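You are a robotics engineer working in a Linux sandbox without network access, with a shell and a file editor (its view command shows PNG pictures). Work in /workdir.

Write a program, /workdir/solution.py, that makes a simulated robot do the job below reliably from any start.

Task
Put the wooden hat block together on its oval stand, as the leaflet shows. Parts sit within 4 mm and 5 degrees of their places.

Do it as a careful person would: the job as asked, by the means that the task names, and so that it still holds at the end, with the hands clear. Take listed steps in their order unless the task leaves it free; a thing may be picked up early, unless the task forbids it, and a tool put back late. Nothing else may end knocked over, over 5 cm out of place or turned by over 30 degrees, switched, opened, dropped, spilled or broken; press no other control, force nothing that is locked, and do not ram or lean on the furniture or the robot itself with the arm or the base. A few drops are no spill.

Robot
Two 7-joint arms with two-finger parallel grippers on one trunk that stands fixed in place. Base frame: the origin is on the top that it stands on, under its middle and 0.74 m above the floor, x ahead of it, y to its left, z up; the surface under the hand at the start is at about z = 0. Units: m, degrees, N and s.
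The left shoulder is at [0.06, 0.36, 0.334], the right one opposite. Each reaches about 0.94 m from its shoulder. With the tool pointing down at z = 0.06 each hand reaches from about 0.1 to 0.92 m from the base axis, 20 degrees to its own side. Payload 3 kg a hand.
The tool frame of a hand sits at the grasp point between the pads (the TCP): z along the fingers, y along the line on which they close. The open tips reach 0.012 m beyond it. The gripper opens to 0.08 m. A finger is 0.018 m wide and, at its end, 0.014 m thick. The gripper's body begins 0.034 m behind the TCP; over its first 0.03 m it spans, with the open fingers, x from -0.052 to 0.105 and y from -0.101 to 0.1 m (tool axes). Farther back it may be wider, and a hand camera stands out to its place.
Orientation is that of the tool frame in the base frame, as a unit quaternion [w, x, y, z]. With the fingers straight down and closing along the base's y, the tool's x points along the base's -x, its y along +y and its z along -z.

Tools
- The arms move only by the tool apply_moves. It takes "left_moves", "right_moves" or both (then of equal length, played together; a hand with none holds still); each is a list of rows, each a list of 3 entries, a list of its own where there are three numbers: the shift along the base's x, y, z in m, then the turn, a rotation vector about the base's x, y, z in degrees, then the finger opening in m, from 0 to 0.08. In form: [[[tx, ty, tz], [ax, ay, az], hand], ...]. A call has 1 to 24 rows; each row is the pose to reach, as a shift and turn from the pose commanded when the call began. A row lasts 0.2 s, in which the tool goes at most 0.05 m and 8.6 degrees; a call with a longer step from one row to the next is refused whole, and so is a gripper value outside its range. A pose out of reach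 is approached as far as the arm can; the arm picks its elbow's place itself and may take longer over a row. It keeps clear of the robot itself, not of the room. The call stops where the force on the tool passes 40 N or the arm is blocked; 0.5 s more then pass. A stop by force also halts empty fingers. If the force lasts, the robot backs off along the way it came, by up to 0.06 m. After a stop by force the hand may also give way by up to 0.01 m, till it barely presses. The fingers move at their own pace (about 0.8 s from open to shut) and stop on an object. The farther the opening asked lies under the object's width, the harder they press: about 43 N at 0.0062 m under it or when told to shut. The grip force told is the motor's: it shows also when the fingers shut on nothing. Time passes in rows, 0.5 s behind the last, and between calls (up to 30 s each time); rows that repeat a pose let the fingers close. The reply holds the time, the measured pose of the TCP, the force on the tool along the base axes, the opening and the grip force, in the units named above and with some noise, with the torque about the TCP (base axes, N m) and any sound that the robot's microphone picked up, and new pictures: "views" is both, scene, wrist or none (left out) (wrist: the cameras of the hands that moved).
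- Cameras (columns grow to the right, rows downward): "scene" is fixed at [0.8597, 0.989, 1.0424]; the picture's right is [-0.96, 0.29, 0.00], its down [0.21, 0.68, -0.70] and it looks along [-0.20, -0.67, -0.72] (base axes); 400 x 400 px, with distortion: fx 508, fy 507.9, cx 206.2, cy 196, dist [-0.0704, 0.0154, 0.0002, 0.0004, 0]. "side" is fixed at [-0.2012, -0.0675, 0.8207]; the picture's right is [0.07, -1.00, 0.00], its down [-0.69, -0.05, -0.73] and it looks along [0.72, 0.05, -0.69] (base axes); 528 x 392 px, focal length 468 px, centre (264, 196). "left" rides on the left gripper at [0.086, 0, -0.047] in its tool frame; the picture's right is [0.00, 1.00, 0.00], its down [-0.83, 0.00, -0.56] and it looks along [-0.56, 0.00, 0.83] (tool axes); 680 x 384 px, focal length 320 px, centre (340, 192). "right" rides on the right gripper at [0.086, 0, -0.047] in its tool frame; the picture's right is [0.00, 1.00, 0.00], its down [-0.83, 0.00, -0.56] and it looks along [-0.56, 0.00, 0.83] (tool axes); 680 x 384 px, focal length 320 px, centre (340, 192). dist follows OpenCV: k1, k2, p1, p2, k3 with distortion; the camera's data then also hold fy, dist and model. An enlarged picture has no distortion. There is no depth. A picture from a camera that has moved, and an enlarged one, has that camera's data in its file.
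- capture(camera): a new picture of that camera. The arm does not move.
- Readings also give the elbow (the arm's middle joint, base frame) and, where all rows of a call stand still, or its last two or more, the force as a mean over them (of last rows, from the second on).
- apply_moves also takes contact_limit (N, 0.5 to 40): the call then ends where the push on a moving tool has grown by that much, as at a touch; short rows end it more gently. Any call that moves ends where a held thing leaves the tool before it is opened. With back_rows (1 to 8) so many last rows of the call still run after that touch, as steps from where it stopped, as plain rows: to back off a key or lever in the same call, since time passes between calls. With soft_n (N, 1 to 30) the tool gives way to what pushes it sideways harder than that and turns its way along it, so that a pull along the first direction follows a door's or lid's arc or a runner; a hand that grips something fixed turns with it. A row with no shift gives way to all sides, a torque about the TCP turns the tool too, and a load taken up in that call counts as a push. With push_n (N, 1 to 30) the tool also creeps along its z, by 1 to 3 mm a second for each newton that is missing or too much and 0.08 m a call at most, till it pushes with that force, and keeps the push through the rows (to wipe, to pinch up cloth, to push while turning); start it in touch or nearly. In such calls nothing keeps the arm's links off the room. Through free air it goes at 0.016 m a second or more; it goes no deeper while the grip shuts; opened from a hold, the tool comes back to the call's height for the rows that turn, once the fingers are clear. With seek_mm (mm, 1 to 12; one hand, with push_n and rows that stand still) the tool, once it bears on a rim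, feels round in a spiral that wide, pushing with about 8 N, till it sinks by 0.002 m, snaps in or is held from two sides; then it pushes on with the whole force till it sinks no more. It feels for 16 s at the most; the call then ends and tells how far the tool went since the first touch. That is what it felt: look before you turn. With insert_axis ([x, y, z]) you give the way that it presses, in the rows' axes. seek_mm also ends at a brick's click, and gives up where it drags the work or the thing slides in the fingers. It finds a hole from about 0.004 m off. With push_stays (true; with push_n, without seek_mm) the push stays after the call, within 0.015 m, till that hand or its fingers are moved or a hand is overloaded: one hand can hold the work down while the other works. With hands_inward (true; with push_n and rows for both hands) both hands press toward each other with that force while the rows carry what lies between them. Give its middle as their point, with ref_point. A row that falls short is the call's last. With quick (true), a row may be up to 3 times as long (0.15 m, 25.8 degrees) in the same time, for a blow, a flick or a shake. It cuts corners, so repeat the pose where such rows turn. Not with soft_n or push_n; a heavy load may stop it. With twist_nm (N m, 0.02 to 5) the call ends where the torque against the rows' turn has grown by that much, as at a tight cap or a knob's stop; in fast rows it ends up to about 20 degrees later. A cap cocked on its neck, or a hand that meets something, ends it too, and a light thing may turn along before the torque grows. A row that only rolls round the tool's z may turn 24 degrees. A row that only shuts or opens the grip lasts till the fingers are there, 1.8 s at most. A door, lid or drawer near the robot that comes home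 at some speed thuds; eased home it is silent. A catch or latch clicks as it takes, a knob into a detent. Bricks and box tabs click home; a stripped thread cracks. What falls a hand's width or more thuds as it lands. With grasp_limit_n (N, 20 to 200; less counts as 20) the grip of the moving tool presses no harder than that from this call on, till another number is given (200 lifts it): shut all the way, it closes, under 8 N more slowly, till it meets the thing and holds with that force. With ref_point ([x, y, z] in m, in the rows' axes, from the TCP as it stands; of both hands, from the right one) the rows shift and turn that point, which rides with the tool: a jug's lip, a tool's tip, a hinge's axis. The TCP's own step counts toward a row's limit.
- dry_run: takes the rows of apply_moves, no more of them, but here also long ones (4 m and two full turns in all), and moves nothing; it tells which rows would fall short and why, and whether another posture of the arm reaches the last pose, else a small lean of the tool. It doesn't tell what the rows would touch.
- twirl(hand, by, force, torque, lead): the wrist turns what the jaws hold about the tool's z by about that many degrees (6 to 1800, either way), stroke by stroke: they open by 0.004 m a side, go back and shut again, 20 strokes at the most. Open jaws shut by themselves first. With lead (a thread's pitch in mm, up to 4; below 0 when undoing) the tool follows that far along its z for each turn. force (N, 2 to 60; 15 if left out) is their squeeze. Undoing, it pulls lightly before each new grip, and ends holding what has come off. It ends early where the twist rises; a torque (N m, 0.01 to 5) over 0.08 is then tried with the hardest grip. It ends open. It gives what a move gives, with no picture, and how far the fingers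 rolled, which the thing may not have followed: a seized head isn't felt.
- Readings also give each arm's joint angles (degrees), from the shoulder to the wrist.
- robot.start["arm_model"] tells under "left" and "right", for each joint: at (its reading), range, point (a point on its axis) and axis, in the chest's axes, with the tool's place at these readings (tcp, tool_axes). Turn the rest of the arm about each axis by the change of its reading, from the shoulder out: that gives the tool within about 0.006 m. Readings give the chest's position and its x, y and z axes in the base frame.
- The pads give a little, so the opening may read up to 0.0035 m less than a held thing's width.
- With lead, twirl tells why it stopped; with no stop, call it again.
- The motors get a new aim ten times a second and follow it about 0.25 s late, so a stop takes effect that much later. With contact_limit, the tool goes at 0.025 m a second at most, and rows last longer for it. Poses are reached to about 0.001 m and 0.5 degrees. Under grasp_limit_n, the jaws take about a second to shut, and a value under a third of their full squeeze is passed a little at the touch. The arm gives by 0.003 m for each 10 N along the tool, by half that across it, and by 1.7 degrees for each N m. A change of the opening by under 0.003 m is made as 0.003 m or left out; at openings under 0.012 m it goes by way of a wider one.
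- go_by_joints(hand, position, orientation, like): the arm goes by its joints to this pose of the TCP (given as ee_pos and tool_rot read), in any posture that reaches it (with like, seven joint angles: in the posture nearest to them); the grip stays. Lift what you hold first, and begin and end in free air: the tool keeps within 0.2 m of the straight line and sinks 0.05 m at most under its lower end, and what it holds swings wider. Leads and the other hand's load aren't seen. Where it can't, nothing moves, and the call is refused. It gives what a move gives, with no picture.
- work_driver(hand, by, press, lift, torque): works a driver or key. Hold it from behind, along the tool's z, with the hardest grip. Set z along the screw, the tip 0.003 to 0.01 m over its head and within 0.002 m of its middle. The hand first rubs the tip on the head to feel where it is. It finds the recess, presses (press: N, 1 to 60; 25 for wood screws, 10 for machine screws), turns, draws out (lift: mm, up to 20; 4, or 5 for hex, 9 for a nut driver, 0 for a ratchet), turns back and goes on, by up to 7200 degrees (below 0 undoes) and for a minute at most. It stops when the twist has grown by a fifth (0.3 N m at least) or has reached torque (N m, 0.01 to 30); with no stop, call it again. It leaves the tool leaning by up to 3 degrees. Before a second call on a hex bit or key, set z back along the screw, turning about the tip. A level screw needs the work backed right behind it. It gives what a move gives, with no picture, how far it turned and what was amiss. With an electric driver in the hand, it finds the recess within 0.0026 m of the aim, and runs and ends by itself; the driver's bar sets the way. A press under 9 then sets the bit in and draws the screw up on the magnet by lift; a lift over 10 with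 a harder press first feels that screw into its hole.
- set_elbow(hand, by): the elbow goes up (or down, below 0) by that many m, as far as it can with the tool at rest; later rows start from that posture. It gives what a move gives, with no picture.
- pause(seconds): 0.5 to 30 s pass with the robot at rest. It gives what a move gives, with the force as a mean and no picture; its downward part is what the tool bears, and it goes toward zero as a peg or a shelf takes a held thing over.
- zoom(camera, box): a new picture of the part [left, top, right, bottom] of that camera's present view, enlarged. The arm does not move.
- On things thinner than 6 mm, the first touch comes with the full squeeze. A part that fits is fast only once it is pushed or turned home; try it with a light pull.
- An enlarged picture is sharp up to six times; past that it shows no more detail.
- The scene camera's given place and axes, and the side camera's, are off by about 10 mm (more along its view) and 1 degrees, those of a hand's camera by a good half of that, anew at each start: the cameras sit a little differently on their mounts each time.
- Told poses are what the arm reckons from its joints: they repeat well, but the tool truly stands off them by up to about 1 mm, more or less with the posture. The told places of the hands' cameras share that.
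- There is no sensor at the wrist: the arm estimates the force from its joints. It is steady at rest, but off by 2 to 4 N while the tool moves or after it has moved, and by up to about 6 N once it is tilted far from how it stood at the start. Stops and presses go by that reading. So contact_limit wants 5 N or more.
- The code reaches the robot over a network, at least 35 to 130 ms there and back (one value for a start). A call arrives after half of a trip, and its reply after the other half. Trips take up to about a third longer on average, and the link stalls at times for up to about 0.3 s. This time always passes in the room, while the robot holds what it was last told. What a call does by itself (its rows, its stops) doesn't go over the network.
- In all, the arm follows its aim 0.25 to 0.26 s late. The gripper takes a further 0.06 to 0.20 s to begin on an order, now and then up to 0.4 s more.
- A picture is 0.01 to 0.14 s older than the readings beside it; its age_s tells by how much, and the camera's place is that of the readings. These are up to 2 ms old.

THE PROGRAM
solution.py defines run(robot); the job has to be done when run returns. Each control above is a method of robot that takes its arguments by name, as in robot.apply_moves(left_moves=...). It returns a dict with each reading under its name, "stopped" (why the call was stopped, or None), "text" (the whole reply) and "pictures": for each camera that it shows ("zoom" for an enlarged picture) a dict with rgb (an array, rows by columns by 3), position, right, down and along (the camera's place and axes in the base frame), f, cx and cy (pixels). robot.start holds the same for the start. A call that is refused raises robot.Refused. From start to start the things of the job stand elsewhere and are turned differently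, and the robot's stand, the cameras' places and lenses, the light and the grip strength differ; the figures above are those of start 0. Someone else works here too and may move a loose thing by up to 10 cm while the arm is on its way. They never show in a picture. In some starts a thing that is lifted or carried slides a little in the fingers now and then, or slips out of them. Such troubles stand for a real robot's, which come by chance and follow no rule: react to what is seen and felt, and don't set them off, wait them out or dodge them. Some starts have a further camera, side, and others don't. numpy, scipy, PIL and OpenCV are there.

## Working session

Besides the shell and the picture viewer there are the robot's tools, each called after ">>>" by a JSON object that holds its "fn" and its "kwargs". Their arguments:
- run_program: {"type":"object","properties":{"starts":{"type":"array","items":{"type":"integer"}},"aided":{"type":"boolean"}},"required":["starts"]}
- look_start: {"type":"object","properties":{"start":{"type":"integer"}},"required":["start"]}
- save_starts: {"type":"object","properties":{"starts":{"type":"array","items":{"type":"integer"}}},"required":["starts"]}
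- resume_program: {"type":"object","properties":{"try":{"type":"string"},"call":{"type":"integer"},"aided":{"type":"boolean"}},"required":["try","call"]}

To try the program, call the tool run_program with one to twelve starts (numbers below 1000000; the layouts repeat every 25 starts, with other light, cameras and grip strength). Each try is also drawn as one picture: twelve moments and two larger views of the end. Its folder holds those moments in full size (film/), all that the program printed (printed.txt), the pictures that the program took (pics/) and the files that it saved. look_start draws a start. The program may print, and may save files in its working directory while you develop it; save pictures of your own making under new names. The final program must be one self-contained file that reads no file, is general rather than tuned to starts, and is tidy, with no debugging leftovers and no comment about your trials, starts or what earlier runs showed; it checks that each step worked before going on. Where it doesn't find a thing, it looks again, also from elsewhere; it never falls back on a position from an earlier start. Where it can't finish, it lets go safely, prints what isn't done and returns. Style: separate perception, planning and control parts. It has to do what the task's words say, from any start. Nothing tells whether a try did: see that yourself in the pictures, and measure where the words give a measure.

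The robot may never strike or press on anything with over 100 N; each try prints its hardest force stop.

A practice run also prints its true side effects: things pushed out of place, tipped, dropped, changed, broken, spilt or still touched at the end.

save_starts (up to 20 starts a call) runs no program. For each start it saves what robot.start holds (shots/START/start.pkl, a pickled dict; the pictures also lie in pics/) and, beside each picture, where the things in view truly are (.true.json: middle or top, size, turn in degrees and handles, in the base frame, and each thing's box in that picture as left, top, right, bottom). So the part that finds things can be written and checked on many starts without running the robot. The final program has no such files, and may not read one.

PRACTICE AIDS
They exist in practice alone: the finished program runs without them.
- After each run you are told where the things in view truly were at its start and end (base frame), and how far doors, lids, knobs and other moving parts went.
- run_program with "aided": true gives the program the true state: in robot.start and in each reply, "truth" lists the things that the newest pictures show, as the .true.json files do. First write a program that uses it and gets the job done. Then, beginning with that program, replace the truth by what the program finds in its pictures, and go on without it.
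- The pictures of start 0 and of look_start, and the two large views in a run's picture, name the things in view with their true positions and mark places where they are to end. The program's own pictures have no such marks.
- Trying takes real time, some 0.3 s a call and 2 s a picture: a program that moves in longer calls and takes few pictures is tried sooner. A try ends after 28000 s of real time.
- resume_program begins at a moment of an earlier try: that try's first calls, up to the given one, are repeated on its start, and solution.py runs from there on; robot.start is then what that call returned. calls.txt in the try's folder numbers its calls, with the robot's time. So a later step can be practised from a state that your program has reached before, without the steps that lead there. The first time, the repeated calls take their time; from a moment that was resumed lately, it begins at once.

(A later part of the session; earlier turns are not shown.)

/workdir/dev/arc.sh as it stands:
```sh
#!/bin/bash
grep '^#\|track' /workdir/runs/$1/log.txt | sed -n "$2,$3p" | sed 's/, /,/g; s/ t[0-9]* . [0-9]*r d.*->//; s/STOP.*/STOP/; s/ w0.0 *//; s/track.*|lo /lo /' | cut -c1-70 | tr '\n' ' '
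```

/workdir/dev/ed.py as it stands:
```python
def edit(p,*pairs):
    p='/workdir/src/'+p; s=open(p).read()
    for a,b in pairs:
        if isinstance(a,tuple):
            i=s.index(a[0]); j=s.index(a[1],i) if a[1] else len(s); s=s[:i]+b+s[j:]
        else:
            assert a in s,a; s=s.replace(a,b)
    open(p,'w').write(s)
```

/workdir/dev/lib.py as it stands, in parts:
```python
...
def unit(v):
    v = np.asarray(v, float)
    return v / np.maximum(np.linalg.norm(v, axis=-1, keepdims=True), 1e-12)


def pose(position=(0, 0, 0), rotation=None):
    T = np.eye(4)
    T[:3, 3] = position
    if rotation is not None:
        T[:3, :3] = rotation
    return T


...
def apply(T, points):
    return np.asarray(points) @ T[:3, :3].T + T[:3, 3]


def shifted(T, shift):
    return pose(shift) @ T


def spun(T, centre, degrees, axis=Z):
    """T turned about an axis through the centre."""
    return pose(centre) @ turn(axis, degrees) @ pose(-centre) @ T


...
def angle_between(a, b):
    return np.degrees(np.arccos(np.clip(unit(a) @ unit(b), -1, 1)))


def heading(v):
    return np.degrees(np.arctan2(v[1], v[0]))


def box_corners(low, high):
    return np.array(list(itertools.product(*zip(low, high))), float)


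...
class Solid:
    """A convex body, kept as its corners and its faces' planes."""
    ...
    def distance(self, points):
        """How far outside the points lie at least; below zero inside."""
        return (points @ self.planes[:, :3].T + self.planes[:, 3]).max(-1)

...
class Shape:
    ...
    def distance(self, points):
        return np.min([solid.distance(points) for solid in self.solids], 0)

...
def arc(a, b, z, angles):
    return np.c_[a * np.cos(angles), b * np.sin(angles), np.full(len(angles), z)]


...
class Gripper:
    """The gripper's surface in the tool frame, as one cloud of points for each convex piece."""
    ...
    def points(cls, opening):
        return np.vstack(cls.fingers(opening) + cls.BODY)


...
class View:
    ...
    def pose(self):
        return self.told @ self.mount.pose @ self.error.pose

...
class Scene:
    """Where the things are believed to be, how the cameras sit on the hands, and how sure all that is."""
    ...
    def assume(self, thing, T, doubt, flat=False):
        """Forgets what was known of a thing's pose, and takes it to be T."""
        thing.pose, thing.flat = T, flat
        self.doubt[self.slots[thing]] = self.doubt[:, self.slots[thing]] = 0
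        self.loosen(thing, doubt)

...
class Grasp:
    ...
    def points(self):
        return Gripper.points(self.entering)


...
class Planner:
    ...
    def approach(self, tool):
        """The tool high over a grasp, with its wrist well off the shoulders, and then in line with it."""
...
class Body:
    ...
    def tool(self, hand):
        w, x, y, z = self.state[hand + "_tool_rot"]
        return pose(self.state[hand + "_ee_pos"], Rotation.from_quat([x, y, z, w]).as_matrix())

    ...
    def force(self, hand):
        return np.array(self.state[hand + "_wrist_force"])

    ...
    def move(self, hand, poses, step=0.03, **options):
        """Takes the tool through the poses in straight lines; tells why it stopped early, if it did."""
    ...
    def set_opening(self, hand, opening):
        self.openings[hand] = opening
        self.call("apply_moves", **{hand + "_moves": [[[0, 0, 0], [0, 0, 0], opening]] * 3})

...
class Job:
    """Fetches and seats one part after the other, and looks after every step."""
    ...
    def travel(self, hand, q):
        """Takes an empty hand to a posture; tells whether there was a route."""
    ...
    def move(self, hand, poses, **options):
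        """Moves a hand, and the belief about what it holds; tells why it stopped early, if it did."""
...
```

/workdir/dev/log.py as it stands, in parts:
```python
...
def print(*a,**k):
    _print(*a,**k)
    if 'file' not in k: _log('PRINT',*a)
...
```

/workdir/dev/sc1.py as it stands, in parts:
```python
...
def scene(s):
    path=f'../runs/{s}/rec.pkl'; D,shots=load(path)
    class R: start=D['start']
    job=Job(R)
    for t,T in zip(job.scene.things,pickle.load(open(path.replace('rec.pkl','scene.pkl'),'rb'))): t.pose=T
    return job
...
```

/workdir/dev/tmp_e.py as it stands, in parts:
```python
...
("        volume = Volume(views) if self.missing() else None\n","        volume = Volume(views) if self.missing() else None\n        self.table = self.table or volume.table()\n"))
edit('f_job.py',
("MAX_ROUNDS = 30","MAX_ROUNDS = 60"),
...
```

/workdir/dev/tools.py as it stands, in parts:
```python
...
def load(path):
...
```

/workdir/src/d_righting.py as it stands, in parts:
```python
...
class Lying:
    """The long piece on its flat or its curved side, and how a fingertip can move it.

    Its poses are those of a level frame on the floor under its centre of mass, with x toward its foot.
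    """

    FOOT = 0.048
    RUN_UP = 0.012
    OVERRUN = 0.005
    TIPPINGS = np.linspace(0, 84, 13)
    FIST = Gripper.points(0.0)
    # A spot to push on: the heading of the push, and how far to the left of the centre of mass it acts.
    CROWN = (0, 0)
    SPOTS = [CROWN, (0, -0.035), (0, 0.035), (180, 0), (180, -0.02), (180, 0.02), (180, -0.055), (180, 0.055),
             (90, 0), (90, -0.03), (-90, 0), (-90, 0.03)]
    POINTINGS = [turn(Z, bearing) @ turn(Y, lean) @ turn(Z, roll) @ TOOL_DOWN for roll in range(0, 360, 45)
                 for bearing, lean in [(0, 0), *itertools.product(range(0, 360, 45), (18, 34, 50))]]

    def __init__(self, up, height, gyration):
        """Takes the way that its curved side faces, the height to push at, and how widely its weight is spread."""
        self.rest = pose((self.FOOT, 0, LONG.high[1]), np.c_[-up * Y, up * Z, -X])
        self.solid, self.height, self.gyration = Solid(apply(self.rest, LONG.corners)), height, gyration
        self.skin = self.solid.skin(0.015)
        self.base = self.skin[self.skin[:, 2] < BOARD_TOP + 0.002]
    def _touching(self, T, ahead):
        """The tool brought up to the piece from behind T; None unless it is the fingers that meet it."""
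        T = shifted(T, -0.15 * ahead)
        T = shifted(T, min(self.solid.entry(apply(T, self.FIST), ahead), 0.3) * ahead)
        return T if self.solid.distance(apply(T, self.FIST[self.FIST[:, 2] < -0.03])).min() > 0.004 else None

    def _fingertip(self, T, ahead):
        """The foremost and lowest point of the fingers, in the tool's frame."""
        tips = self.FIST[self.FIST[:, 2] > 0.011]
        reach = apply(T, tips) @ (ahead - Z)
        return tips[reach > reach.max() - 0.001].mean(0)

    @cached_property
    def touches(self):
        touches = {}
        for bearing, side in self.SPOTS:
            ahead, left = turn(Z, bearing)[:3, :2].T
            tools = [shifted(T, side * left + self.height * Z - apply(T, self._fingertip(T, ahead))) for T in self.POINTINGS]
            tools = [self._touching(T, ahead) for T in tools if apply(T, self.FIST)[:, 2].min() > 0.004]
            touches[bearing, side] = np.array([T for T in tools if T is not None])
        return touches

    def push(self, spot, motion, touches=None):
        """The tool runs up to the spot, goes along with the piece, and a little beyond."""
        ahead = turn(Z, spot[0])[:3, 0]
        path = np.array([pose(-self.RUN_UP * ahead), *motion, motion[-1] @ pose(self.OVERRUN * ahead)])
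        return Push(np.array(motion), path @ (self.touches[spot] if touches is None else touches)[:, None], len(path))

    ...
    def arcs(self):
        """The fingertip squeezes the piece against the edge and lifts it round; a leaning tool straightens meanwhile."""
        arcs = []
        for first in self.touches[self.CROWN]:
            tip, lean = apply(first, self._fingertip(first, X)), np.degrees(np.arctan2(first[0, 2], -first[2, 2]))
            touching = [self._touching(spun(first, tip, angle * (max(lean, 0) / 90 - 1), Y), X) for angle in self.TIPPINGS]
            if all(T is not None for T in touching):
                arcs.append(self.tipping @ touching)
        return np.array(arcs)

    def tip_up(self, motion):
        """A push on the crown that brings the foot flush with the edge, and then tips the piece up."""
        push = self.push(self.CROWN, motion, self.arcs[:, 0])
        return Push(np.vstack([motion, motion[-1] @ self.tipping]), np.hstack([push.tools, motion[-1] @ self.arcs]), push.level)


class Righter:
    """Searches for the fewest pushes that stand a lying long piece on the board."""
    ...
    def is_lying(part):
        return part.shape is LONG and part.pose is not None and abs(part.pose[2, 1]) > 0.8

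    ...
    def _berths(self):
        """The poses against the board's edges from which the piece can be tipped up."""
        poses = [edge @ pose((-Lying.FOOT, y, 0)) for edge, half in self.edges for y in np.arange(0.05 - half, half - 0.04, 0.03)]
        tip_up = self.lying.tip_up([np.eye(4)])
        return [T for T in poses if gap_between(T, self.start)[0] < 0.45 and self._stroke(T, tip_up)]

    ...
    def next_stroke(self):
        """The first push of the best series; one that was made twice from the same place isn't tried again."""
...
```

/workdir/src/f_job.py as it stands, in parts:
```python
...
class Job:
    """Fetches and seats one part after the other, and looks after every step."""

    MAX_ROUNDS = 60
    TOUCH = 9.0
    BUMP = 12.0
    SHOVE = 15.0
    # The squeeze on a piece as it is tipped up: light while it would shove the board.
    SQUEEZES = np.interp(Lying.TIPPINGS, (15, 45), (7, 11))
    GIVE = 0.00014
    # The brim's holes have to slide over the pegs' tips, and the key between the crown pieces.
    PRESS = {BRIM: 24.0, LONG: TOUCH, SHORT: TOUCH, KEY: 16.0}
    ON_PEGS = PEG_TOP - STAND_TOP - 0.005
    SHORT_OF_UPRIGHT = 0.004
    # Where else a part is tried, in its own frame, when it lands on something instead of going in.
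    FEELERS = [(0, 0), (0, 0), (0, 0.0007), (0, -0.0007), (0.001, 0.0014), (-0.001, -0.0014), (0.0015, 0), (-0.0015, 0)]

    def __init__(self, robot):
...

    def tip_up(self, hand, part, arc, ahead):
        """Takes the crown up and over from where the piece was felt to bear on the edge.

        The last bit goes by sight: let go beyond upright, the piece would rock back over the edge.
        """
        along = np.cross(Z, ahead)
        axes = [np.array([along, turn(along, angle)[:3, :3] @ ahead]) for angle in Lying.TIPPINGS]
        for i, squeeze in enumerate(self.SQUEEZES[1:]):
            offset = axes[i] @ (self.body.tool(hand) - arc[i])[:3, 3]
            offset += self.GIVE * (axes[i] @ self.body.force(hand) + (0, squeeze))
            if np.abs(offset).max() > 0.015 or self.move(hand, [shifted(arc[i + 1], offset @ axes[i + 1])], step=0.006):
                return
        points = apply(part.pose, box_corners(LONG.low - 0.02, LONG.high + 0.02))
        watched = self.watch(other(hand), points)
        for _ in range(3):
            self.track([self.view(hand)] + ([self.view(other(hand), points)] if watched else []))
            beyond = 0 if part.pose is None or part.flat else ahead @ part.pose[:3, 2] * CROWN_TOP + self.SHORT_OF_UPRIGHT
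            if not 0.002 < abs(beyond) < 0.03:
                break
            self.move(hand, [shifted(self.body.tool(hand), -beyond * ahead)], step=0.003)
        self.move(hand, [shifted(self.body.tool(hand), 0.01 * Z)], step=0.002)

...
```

```bash
cd /workdir/dev; export OMP_NUM_THREADS=1 OPENBLAS_NUM_THREADS=1; python - <<'E'
from ed import edit
edit('d_righting.py',
('''    FIST = Gripper.points(0.0)
''','''    FIST = Gripper.points(0.0)
    PADS = box_corners((-0.009, -0.007, 0.012), (0.009, 0.007, -0.008))
'''),
('''None unless it is the fingers that meet it."""''','''None unless it is a finger's back that meets it, clear of the pads."""'''),
('''        return T if self.solid.distance(apply(T, self.FIST[self.FIST[:, 2] < -0.03])).min() > 0.004 else None
''','''        gaps = self.solid.distance(apply(T, self.FIST))
        pads, body = np.abs(self.FIST[:, 1]) < 0.0075, self.FIST[:, 2] < -0.03
        return T if gaps[pads].min() > 0.0015 and gaps[body].min() > 0.004 else None
'''),
('''    PADS = box_corners((-0.009, -0.007, 0.012), (0.009, 0.007, -0.008))
''',''),
('a leaning tool straightens meanwhile','the tool leans a little ahead by the end'),
('''            touching = [self._touching(spun(first, tip, angle * (max(lean, 0) / 90 - 1), Y), X) for angle in self.TIPPINGS]
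''','''            turns = self.TIPPINGS * (max(lean + 12, 0) / self.TIPPINGS[-1] - 1)
            touching = [self._touching(spun(first, tip, angle, Y), X) for angle in turns]
'''))
E
python build.py rec.py log.py; python - <<'E'
from tools import *
for L in (Righter.FLAT_DOWN,Righter.CURVE_DOWN):
    t=time.time(); print([len(v) for v in L.touches.values()],len(L.arcs),time.time()-t)
    print(Counter((round(angle_between(a[0,:3,2],-Z)),int(round(heading(a[0,:3,2])/45)*45)) for a in L.arcs))
E
cat > x3.py <<'E'
def exp(job,b,part):
    s=Righter(job.planner,part).next_stroke(); h=s.hand; print(len(s.arc),s.tools[0,:3,:3].T.round(2).tolist())
    run_up,*tools=s.tools
    job.travel(h,s.posture); b.set_opening(h,0.0)
    b.move(h,[job.planner.approach(run_up)[1],run_up],contact_limit=12)
    ahead=unit((tools[-1]-tools[-2])[:3,3])
    b.move(h,tools,step=.005,contact_limit=9)
    job.scene.assume(part,s.result,Scene.ANYHOW)
    job.tip_up(h,part,s.arc,ahead)
    b.move(h,job.planner.approach(b.tool(h))[::-1],step=.015)
E
python mkx.py 026_start12 254 x3.py >/dev/null; cat > t11.py <<'E'
from tools import *
import sys
def job_x(run,call):
    st,poses,mounts=pickle.load(open(f'../runs/{run}/x{call}.pkl','rb'))
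    class R: start=st
    job=Job(R); job.scene.table=Solid(st['table'])
    for t,T in zip(job.scene.things,poses): t.pose=T
    return job
if __name__=='__main__':
  for a in sys.argv[1:]:
    job=job_x(*a.split(':')); part=[p for p in job.scene.parts if Righter.is_lying(p)][0]; R=Righter(job.planner,part)
    print([T[:2,3].round(2).tolist() for T in R._berths()]); s=R.next_stroke(); print(s and (s.hand,len(s.arc),s.tools[0,:3,:3].T.round(2).tolist()))
E
python t11.py 026_start12:254 022_start8:339
```

```text
[50, 57, 57, 50, 49, 49, 49, 49, 60, 64, 60, 64] 32 7.2204179763793945
Counter({(18, -90): 4, (18, -45): 4, (18, 45): 4, (18, 90): 4, (18, 0): 4, (34, -45): 2, (34, 45): 2, (34, -90): 1, (50, -45): 1, (50, 45): 1, (34, 90): 1, (0, 45): 1, (0, 90): 1, (0, -90): 1, (0, -45): 1})
[57, 62, 62, 53, 56, 56, 68, 69, 73, 71, 73, 72] 53 9.320631504058838
Counter({(18, -45): 6, (18, 45): 6, (18, 0): 6, (34, 0): 6, (34, -45): 4, (34, 45): 4, (18, 90): 4, (18, -90): 3, (34, -90): 2, (34, 90): 2, (18, -135): 1, (50, -45): 1, (50, 45): 1, (18, 135): 1, (0, 45): 1, (0, 90): 1, (0, 135): 1, (0, -135): 1, (0, -90): 1, (0, -45): 1})
[[0.43, 0.54], [0.46, 0.54], [0.49, 0.54], [0.52, 0.54], [0.33, 0.44]]
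('left', 13, [[-0.03, -0.83, 0.56], [-1.0, 0.03, 0.0], [-0.02, -0.56, -0.83]])
[[0.42, 0.53], [0.45, 0.53]]
('right', 0, [[1.0, -0.06, -0.0], [-0.06, -1.0, 0.0], [-0.0, 0.0, -1.0]])
```

>>> {"fn": "resume_program", "kwargs": {"try": "026_start12", "call": 254}}

```text
start 12: the program ran to its end; ended at 654 s after 13 calls; force stops 0; side effects: none; picture: runs/032_start12/film.png
truly, at the start (base frame, m): oval block stand middle [0.524, 0.081, 0.03], turned 89.0 degrees; brim half middle [0.521, -0.128, 0.026], turned -91.0 degrees; brim half middle [0.564, -0.331, 0.026], turned -78.0 degrees; long crown piece middle [0.357, 0.396, 0.061], turned -133.0 degrees; long crown piece middle [0.485, 0.392, 0.063], turned -90.0 degrees; short crown piece middle [0.65, 0.281, 0.063], turned 168.0 degrees; short crown piece middle [0.618, 0.355, 0.063], turned 86.0 degrees; key piece middle [0.649, 0.484, 0.073], turned 140.0 degrees; hat board middle [0.524, 0.081, 0.006], turned 89.0 degrees
truly, at the end (base frame, m): oval block stand middle [0.525, 0.081, 0.03], turned 89.0 degrees; brim half middle [0.524, 0.014, 0.042], turned -91.0 degrees; brim half middle [0.526, 0.148, 0.042], turned 89.0 degrees; long crown piece middle [0.323, 0.444, 0.025], turned -91.0 degrees; long crown piece middle [0.576, 0.079, 0.079], turned -91.0 degrees; short crown piece middle [0.651, 0.281, 0.063], turned 168.0 degrees; short crown piece middle [0.619, 0.354, 0.063], turned 86.0 degrees; key piece middle [0.65, 0.484, 0.073], turned 140.0 degrees; yellow scrap tray middle [0.48, -0.655, 0.013], turned 90.0 degrees
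13 [[-0.03, -0.83, 0.56], [-1.0, 0.03, 0.0], [-0.02, -0.56, -0.83]]
```

```bash
cd /workdir/dev; bash arc.sh 032_start12 3 30
```

```text
#3 [240.4,447.1,31.5] F[-0.9,-0.8,1.2] #4 [258.8,443.6,31.1] F[-2.8,-0.5,2.0] #5 [262.4,443.6,42.9] F[-1.5,-1.0,1.1] #6 [267.2,443.3,55.0] F[0.0,-0.6,0.4] #7 [272.5,444.0,65.6] F[-0.5,-1.0,1.0] #8 [279.6,442.6,76.0] F[-0.5,-1.0,1.0] #9 [287.3,442.7,84.6] F[-1.1,-0.8,0.1] #10 [296.3,442.3,92.6] F[-1.4,-0.7,-0.3] #11 [306.1,442.7,99.6] F[-1.0,-1.5,1.1] #12 [315.2,442.2,104.0] F[-0.8,-0.8,1.4] #13 [322.9,475.6,211.0] F[-0.4,-1.7,0.1] 
```

```bash
cd /workdir/dev; export OMP_NUM_THREADS=1 OPENBLAS_NUM_THREADS=1; python - <<'E'
from ed import edit
edit('d_righting.py',
(('    @cached_property\n    def arcs','    def tip_up'),'''    def _arc(self, first):
        """The fingertip lifts the crown round, while the tool leans ahead as little as will keep the pads clear."""
        tip = apply(first, self._fingertip(first, X))
        if apply(first, self.FIST[self.FIST[:, 2] > -0.03])[:, 0].max() < tip[0] + 0.004:
            for lean in range(0, 61, 10):
                turns = self.TIPPINGS * (lean / self.TIPPINGS[-1] - 1)
                touching = (self._touching(spun(first, tip, angle, Y), X) for angle in turns[::-1])
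                touching = list(itertools.takewhile(lambda T: T is not None, touching))
                if len(touching) == len(turns):
                    return self.tipping @ touching[::-1]
        return None

    @cached_property
    def arcs(self):
        return np.array([arc for arc in map(self._arc, self.touches[self.CROWN]) if arc is not None])

'''),
('''    OVERRUN = 0.005
''','''    OVERRUN = 0.005
    FEEL = 0.011
'''),
('''    def push(self, spot, motion, touches=None):''','''    def push(self, spot, motion, touches=None, beyond=OVERRUN):'''),
('pose(self.OVERRUN * ahead)','pose(beyond * ahead)'),
('self.push(self.CROWN, motion, self.arcs[:, 0])','self.push(self.CROWN, motion, self.arcs[:, 0], self.FEEL)'),
('for roll in range(0, 360, 45)','for roll in range(0, 360, 30)'))
edit('f_job.py',('(15, 45), (7, 11))','(15, 45), (8, 11))'))
E
python build.py rec.py log.py; python - <<'E'
from tools import *
for L in (Righter.FLAT_DOWN,Righter.CURVE_DOWN):
    t=time.time(); print([len(v) for v in L.touches.values()],len(L.arcs),time.time()-t)
    print(dict(Counter((round(angle_between(a[0,:3,2],-Z)),int(round(heading(a[0,:3,2])/45)*45)) for a in L.arcs)))
E
python mkx.py 026_start12 254 x3.py >/dev/null; python t11.py 026_start12:254 022_start8:339
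```

```text
[82, 86, 86, 86, 79, 78, 80, 80, 88, 93, 89, 92] 26 5.714724063873291
{(18, -45): 6, (18, 45): 6, (34, -45): 2, (18, 0): 10, (34, 45): 2}
[104, 110, 109, 89, 103, 102, 121, 122, 131, 126, 131, 126] 44 7.455557584762573
{(18, -45): 6, (18, 45): 6, (34, -45): 6, (18, 0): 10, (34, 0): 8, (34, 45): 6, (50, 45): 1, (50, -45): 1}
[[0.43, 0.54], [0.46, 0.54], [0.49, 0.54], [0.52, 0.54]]
('left', 0, [[0.03, 0.95, 0.31], [1.0, -0.03, 0.0], [0.01, 0.31, -0.95]])
[[0.42, 0.53], [0.45, 0.53]]
('right', 0, [[0.83, -0.55, -0.0], [-0.55, -0.83, 0.0], [-0.0, 0.0, -1.0]])
```

```bash
cd /workdir/dev; export OMP_NUM_THREADS=1 OPENBLAS_NUM_THREADS=1; python - <<'E'
from ed import edit
edit('d_righting.py',
(('        if apply(first, self.FIST[self.FIST[:, 2] > -0.03])','        return None\n\n    @cached_property\n    def arcs'),'''        for lean in range(0, 61, 10):
            turns = self.TIPPINGS * (lean / self.TIPPINGS[-1] - 1)
            touching = (self._touching(spun(first, tip, angle, Y), X) for angle in turns[::-1])
            touching = list(itertools.takewhile(lambda T: T is not None, touching))
            if len(touching) == len(turns):
                return self.tipping @ touching[::-1]
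'''))
edit('f_job.py',('GIVE = 0.00014','GIVE = 0.0002'),
(('        for i, squeeze in enumerate(self.SQUEEZES[1:])','                return\n        points'),'''        steps = [0, 0, *range(len(arc))]
        for i, j in zip(steps, steps[1:]):
            offset = axes[i] @ (self.body.tool(hand) - arc[i])[:3, 3]
            offset += self.GIVE * (axes[i] @ self.body.force(hand) + (0, self.SQUEEZES[j]))
            if np.abs(offset).max() > 0.018 or self.move(hand, [shifted(arc[j], offset @ axes[j])], step=0.006):
'''))
E
python build.py rec.py log.py; python - <<'E'
from tools import *
for L in (Righter.FLAT_DOWN,Righter.CURVE_DOWN):
    t=time.time(); print(len(L.arcs),time.time()-t)
E
python mkx.py 026_start12 254 x3.py >/dev/null; python t11.py 026_start12:254 022_start8:339
```

```text
82 7.396228551864624
96 9.07154893875122
[[0.43, 0.54], [0.46, 0.54], [0.49, 0.54], [0.52, 0.54], [0.33, 0.44]]
('left', 13, [[-0.52, -0.7, 0.48], [-0.85, 0.44, -0.28], [-0.02, -0.56, -0.83]])
[[0.42, 0.53], [0.45, 0.53], [0.32, 0.29], [0.32, 0.32]]
('right', 13, [[-0.85, -0.45, 0.27], [-0.42, 0.89, 0.15], [-0.31, 0.02, -0.95]])
```

```bash
cd /workdir; ls; ls src dev; wc -l src/*; ls runs | tail -5
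```

```text
dev
pics
runs
shots
solution.py
src
start0
v
dev:
arc.sh
build.py
e1.py
e2.py
e3.py
e4.py
e5.py
e6.py
e7.py
ed.py
fit1.py
fit2.py
fit3.py
ft.py
kin0.py
lc.sh
lg.sh
lib.py
log.py
mem.py
mkx.py
mont.py
pics.py
rec.py
sc1.py
shapes_fit.py
show.py
sol_016.py
src_016
src_019
src_022
st1.py
sum.py
t1.py
t10.py
t11.py
t2.py
t3.py
t4.py
t5.py
t6.py
t7.py
t8.py
t9.py
t_kin.py
tmp_a.py
tmp_e.py
tools.py
x1.py
x2.py
x3.py
x4.py
x_sc.py
xlib.py

src:
a_geometry.py
b_models.py
c_perception.py
c_search.py
d_grasps.py
d_planning.py
d_righting.py
e_control.py
f_job.py
   141 src/a_geometry.py
   277 src/b_models.py
   182 src/c_perception.py
   339 src/c_search.py
   145 src/d_grasps.py
   331 src/d_planning.py
   231 src/d_righting.py
    77 src/e_control.py
   361 src/f_job.py
  2084 total
028_start12
029_start12
030_start12
031_start12
032_start12
```

```bash
cd /workdir; cat src/f_job.py
```

```text
# ======================================================================================
# Control: the job
# ======================================================================================

class Stuck(Exception):
    """There is no way to go on."""


class Job:
    """Fetches and seats one part after the other, and looks after every step."""

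    MAX_ROUNDS = 60
    TOUCH = 9.0
    BUMP = 12.0
    SHOVE = 15.0
    # The squeeze on a piece as it is tipped up: light while it would shove the board.
    SQUEEZES = np.interp(Lying.TIPPINGS, (15, 45), (8, 11))
    GIVE = 0.0002
    # The brim's holes have to slide over the pegs' tips, and the key between the crown pieces.
    PRESS = {BRIM: 24.0, LONG: TOUCH, SHORT: TOUCH, KEY: 16.0}
    ON_PEGS = PEG_TOP - STAND_TOP - 0.005
    SHORT_OF_UPRIGHT = 0.004
    # Where else a part is tried, in its own frame, when it lands on something instead of going in.
    FEELERS = [(0, 0), (0, 0), (0, 0.0007), (0, -0.0007), (0.001, 0.0014), (-0.001, -0.0014), (0.0015, 0), (-0.0015, 0)]

    def __init__(self, robot):
        self.body, self.scene = Body(robot), Scene()
        self.assembly, self.router = Assembly(self.scene), Router(self.body, self.scene)
        self.planner = Planner(self.router, self.assembly)
        self.hold = self.goal = None

    def work(self):
        for _ in range(self.MAX_ROUNDS):
            try:
                if self.scene.missing():
                    self.survey()
                if not self.hold and not self.assembly.loose():
                    self.inspect()
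                    if not self.assembly.loose():
                        return
                    continue
                if self.hold:
                    self.deliver()
                elif transfer := self.planner.next_transfer():
                    self.fetch(transfer)
                else:
                    self.stand_up()
            except Setback as setback:
                print(f"Setback: {setback}")
                self.withdraw()
        raise Stuck("too many setbacks")

    # Moving

    def travel(self, hand, q):
        """Takes an empty hand to a posture; tells whether there was a route."""
        if np.abs(q - self.body.joints(hand)).max() < 5:
            return True
        route = self.router.route(hand, q)
        for posture in route or []:
            self.body.swing(hand, posture)
        return route is not None

    def send_home(self, hand):
        """Takes an empty hand out of the way; where the other arm hems it in, that one goes first if it can."""
        homes = self.router.homes
        if not self.travel(hand, homes[hand]) and not self.hold and self.travel(other(hand), homes[other(hand)]):
            self.travel(hand, homes[hand])

    def move(self, hand, poses, **options):
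        """Moves a hand, and the belief about what it holds; tells why it stopped early, if it did."""
        stopped = self.body.move(hand, poses, **options)
        if self.hold and self.hold.hand == hand:
            part = self.hold.part
            part.pose = self.body.tool(hand) @ inverse(self.hold.grasp)
            if self.body.width(hand) < self.hold.planned.width - 0.012:
                self.hold = None
                self.scene.lose(part)
                raise Setback(f"the {part.shape.name} slipped out of the fingers")
        return stopped

    def move_freely(self, hand, poses, **options):
        if stopped := self.move(hand, poses, **options):
            raise Setback(f"the {hand} hand met something: {stopped}")

    def withdraw(self):
        """Takes each hand that is down among the things straight up."""
        for hand in HANDS:
            tool, holds = self.body.tool(hand), self.hold and self.hold.hand == hand
            try:
                if holds:
                    self.move(hand, [shifted(tool, 0.02 * Z)])
                elif tool[2, 3] < Planner.HOVER_HEIGHT:
                    self.move(hand, self.planner.approach(tool)[::-1])
            except Setback as setback:
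                print(f"Setback: {setback}")

    # Looking

    def view(self, hand, of=None):
        picture = self.body.picture(hand, of)
        return View(picture, self.scene.mounts[hand], self.body.clouds("left") + self.body.clouds("right"))

    def track(self, views):
        """Updates the scene from the views, along with how the held part sits in the fingers."""
        found, hold = self.scene.found(), self.hold
        if hold:
            T = self.body.tool(hold.hand) @ inverse(hold.grasp)
            self.scene.assume(hold.part, T, Scene.in_hand(T, hold.grasp))
        self.scene.track(views, hold)
        if hold:
            hold.grasp = inverse(hold.part.pose) @ self.body.tool(hold.hand)
        return [thing for thing in found if thing.pose is None]

    def look(self, views):
        if gone := self.track(views):
            raise Setback(f"the {gone[0].shape.name} is no longer where it was")

    def tour(self, hand, again):
        postures, reached = self.body.chains[hand].postures(survey_poses(hand, again))
        views = [self.view(hand) for q in postures[reached] if self.travel(hand, q)]
        self.send_home(hand)
        return views

    def survey(self):
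        """Searches for the missing things from high up: where they were last seen, then everywhere, then from other places."""
        hands = [other(self.hold.hand)] if self.hold else HANDS
        for hand in hands:
            self.send_home(hand)
        near = [hand for hand in hands if self.scene.was_on_side(mirrored(hand, Y))]
        rounds = [(near, False), ([hand for hand in hands if hand not in near], False), (hands, True)]
        views = []
        for group, again in (each for each in rounds if each[0]):
            views += [view for hand in group for view in self.tour(hand, again)]
            if self.scene.found():
                self.track(views)
            self.scene.search(views, self.assembly.vacancies())
            if not self.scene.missing():
                return
        if self.scene.stand.pose is None or not self.hold and all(part.pose is None for part in self.assembly.due()):
            raise Stuck("can't find the " + ", ".join(thing.shape.name for thing in self.scene.missing()))

    def inspect(self):
        """Looks the finished block over from both sides."""
        views = []
        for hand in HANDS:
            self.send_home(hand)
        for hand in HANDS:
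            points = self.block_points()
            if self.watch(hand, points):
                views.append(self.view(hand, points))
            self.send_home(hand)
        self.look(views)

    def block_points(self):
        return apply(self.scene.stand.pose, np.vstack([oval(0.135, 0.12, 0.02, 16), oval(0.08, 0.06, 0.13, 12)]))

    def watch(self, hand, points):
        return any(self.travel(hand, q) for q in self.router.watching(hand, points)[:6])

    # Fetching

    def fetch(self, transfer):
        hand, part, grasp = transfer.hand, transfer.part, transfer.grasp
        self.send_home(other(hand))
        self.planner.grudges[hand, grasp] += 0.5
        if not self.travel(hand, transfer.posture):
            raise Setback(f"the {hand} arm has no route to the {part.shape.name}")
        self.body.openings[hand] = grasp.entering
        planned = part.pose
        self.move_freely(hand, [self.planner.approach(self.checked_pick(transfer, planned))[1]], contact_limit=self.BUMP)
        pick = self.checked_pick(transfer, planned)
        self.move_freely(hand, [self.planner.approach(pick)[1], pick], contact_limit=self.BUMP)
        self.body.set_opening(hand, 0.0)
        if not -0.007 < self.body.width(hand) - grasp.width < 0.004:
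            self.body.set_opening(hand, grasp.entering)
            self.scene.lose(part)
            raise Setback(f"the fingers didn't close well on the {part.shape.name}")
        self.planner.grudges[hand, grasp] -= 0.5
        self.planner.grudges[part] += 1
        self.hold, self.goal = Hold(hand, part, grasp.pose, grasp), transfer.goal
        self.move_freely(hand, [shifted(self.body.tool(hand), 0.012 * Z)], step=0.006)
        self.look([self.view(hand)])

    def checked_pick(self, transfer, planned):
        """The tool's pose for the grasp after a fresh look, provided that things still lie as when it was planned."""
        hand, part, grasp = transfer.hand, transfer.part, transfer.grasp
        self.check_unmoved(hand, part, planned)
        pick = part.pose @ grasp.pose
        if not self.planner.has_room(self.router.room(hand, (part,)), [*self.planner.approach(pick), pick], grasp):
            raise Setback(f"things round the {part.shape.name} have moved")
        return pick

    def check_unmoved(self, hand, part, planned):
        self.look([self.view(hand)])
        distance, angle = gap_between(planned, part.pose)
        if distance > 0.01 or angle > 8:
            raise Setback(f"the {part.shape.name} has moved")

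    # Standing up what has fallen over

    def stand_up(self):
        """Makes the next push toward standing up a lying long piece, and looks where that leaves it."""
        for part in filter(Righter.is_lying, self.scene.parts):
            if stroke := Righter(self.planner, part).next_stroke():
                break
        else:
            raise Stuck(f"there is no way to take hold of the {self.assembly.due()[0].shape.name}")
        hand, (run_up, *tools) = stroke.hand, stroke.tools
        self.send_home(other(hand))
        if not self.travel(hand, stroke.posture):
            raise Setback(f"the {hand} arm has no route to the {part.shape.name}")
        self.check_unmoved(hand, part, part.pose)
        self.body.set_opening(hand, 0.0)
        self.move_freely(hand, [self.planner.approach(run_up)[1], run_up], contact_limit=self.BUMP)
        self.move(hand, tools, step=0.005, contact_limit=self.TOUCH if len(stroke.arc) else self.SHOVE)
        self.scene.assume(part, stroke.result, Scene.ANYHOW)
        if len(stroke.arc):
            self.tip_up(hand, part, stroke.arc, unit((tools[-1] - tools[-2])[:3, 3]))
        else:
            self.move(hand, [self.body.tool(hand) @ inverse(tools[0]) @ run_up])
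        self.move_freely(hand, self.planner.approach(self.body.tool(hand))[::-1], step=0.015)
        self.body.set_opening(hand, FULL_OPENING)
        self.scene.lose(part)

    def tip_up(self, hand, part, arc, ahead):
        """Takes the crown up and over from where the piece was felt to bear on the edge.

        The last bit goes by sight: let go beyond upright, the piece would rock back over the edge.
        """
        along = np.cross(Z, ahead)
        axes = [np.array([along, turn(along, angle)[:3, :3] @ ahead]) for angle in Lying.TIPPINGS]
        steps = [0, 0, *range(len(arc))]
        for i, j in zip(steps, steps[1:]):
            offset = axes[i] @ (self.body.tool(hand) - arc[i])[:3, 3]
            offset += self.GIVE * (axes[i] @ self.body.force(hand) + (0, self.SQUEEZES[j]))
            if np.abs(offset).max() > 0.018 or self.move(hand, [shifted(arc[j], offset @ axes[j])], step=0.006):
                return
        points = apply(part.pose, box_corners(LONG.low - 0.02, LONG.high + 0.02))
        watched = self.watch(other(hand), points)
        for _ in range(3):
            self.track([self.view(hand)] + ([self.view(other(hand), points)] if watched else []))
            beyond = 0 if part.pose is None or part.flat else ahead @ part.pose[:3, 2] * CROWN_TOP + self.SHORT_OF_UPRIGHT
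            if not 0.002 < abs(beyond) < 0.03:
                break
            self.move(hand, [shifted(self.body.tool(hand), -beyond * ahead)], step=0.003)
        self.move(hand, [shifted(self.body.tool(hand), 0.01 * Z)], step=0.002)

    # Delivering

    def deliver(self):
        hand, part = self.hold.hand, self.hold.part
        self.send_home(other(hand))
        goals = [] if self.goal is None else [self.goal] + (self.planner.seats(part) if self.goal.on_stand else [])
        goal, path = self.planner.delivery(self.hold, goals + self.planner.spots(part))
        if goal is None:
            self.planner.grudges[hand, self.hold.planned] += 2
            self.put_down()
            raise Setback(f"the {part.shape.name} can't be taken anywhere as it is held")
        self.goal = goal
        self.move_freely(hand, path, step=0.025)
        box = box_corners(part.shape.low, part.shape.high)
        points = np.vstack([apply(part.pose, box), apply(self.assembly.way(goal)[-1], box)])
        points = np.vstack([points, self.block_points()]) if goal.on_stand else points
        watched = self.watch(other(hand), points)

        def look():
            self.look([self.view(hand)] + ([self.view(other(hand), points)] if watched else []))

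        self.lower(goal, look)
        self.release(part.pose if goal.on_stand else goal.pose)
        look()
        if goal.on_stand and not self.assembly.seat_of(part):
            raise Setback(f"the {part.shape.name} isn't in its seat")

    def bring(self, tool, touch):
        """Takes the holding hand to a pose, or till it touches something; tells how far above that it then is."""
        hand = self.hold.hand
        self.move(hand, [tool], contact_limit=touch)
        return self.body.tool(hand)[2, 3] - tool[2, 3]

    def align(self, goal, look):
        """Brings the held part over its goal, till a look shows that it is there."""
        hold = self.hold
        for attempt in range(5):
            look()
            hover = self.assembly.way(goal)[0] @ hold.grasp
            distance, angle = gap_between(hold.part.pose, hover @ inverse(hold.grasp))
            if attempt and distance < 0.002 and angle < 1 or not goal.on_stand and distance < 0.005 and angle < 3:
                return
            level = shifted(hover, max(self.body.tool(hold.hand)[2, 3] - hover[2, 3], 0) * Z)
            self.move_freely(hold.hand, [level, hover], contact_limit=self.BUMP)
        self.goal = None
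        raise Setback(f"the {hold.part.shape.name} won't stay over its place")

    def lower(self, goal, look):
        """Sets the held part down in its goal; where it lands on something, lifts it and tries again."""
        hand, shape = self.hold.hand, goal.shape
        slack, press = (0.003, self.PRESS[shape]) if goal.on_stand else (0.006, self.TOUCH)
        for feeler in self.FEELERS:
            self.align(goal, look)
            shift = self.assembly.way(goal)[-1][:3, :2] @ feeler
            hover, *steps, end = shifted(self.assembly.way(goal) @ self.hold.grasp, shift)
            self.bring(hover, self.BUMP)
            if all(self.bring(T, press) < slack for T in steps) and self.bring(shifted(end, -slack * Z), self.TOUCH) < 2.2 * slack:
                return
            if goal.on_stand and shape is BRIM and self.body.tool(hand)[2, 3] - end[2, 3] < self.ON_PEGS:
                return self.ease_down(end[2, 3])
            tool = self.body.tool(hand)
            self.move(hand, [shifted(tool, (hover[2, 3] - tool[2, 3]) * Z)], step=0.01)
        self.goal = None
        raise Setback(f"the {shape.name} won't go in")

    def ease_down(self, height):
        """Frees a brim half that binds on its pegs by gripping it anew; pulling it would lift the stand."""
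        hand = self.hold.hand
        for _ in range(3):
            self.body.set_opening(hand, self.hold.planned.leaving)
            self.body.set_opening(hand, 0.0)
            tool = self.body.tool(hand)
            if self.bring(shifted(tool, (height - tool[2, 3]) * Z), self.PRESS[BRIM]) < 0.002:
                return

    def put_down(self):
        """Lowers the held part till it rests on whatever is under it, and lets go."""
        hand, part = self.hold.hand, self.hold.part
        fall = apply(part.pose, part.shape.corners)[:, 2].min() + 0.01
        self.bring(shifted(self.body.tool(hand), -fall * Z), self.TOUCH)
        self.release(part.pose)
        self.scene.lose(part)

    def release(self, T):
        """Lets go of the part, which is then expected at T, and backs away."""
        hold, self.hold = self.hold, None
        self.scene.assume(hold.part, T, Scene.RELEASED)
        self.body.set_opening(hold.hand, hold.planned.leaving)
        self.move_freely(hold.hand, self.planner.approach(self.body.tool(hold.hand))[::-1], step=0.015)

    def finish(self):
        """Leaves both hands empty and clear of the things."""
        try:
            if self.hold:
                self.put_down()
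            for hand in HANDS:
                self.send_home(hand)
        except Setback as setback:
            print(f"Setback: {setback}")
            self.withdraw()


def run(robot):
    job = Job(robot)
    try:
        job.work()
        outcome = "The hat block is put together."
    except Stuck as reason:
        outcome = f"Not done: {reason}. Not in place: " + ", ".join(part.shape.name for part in job.assembly.loose())
    job.finish()
    print(outcome)
```

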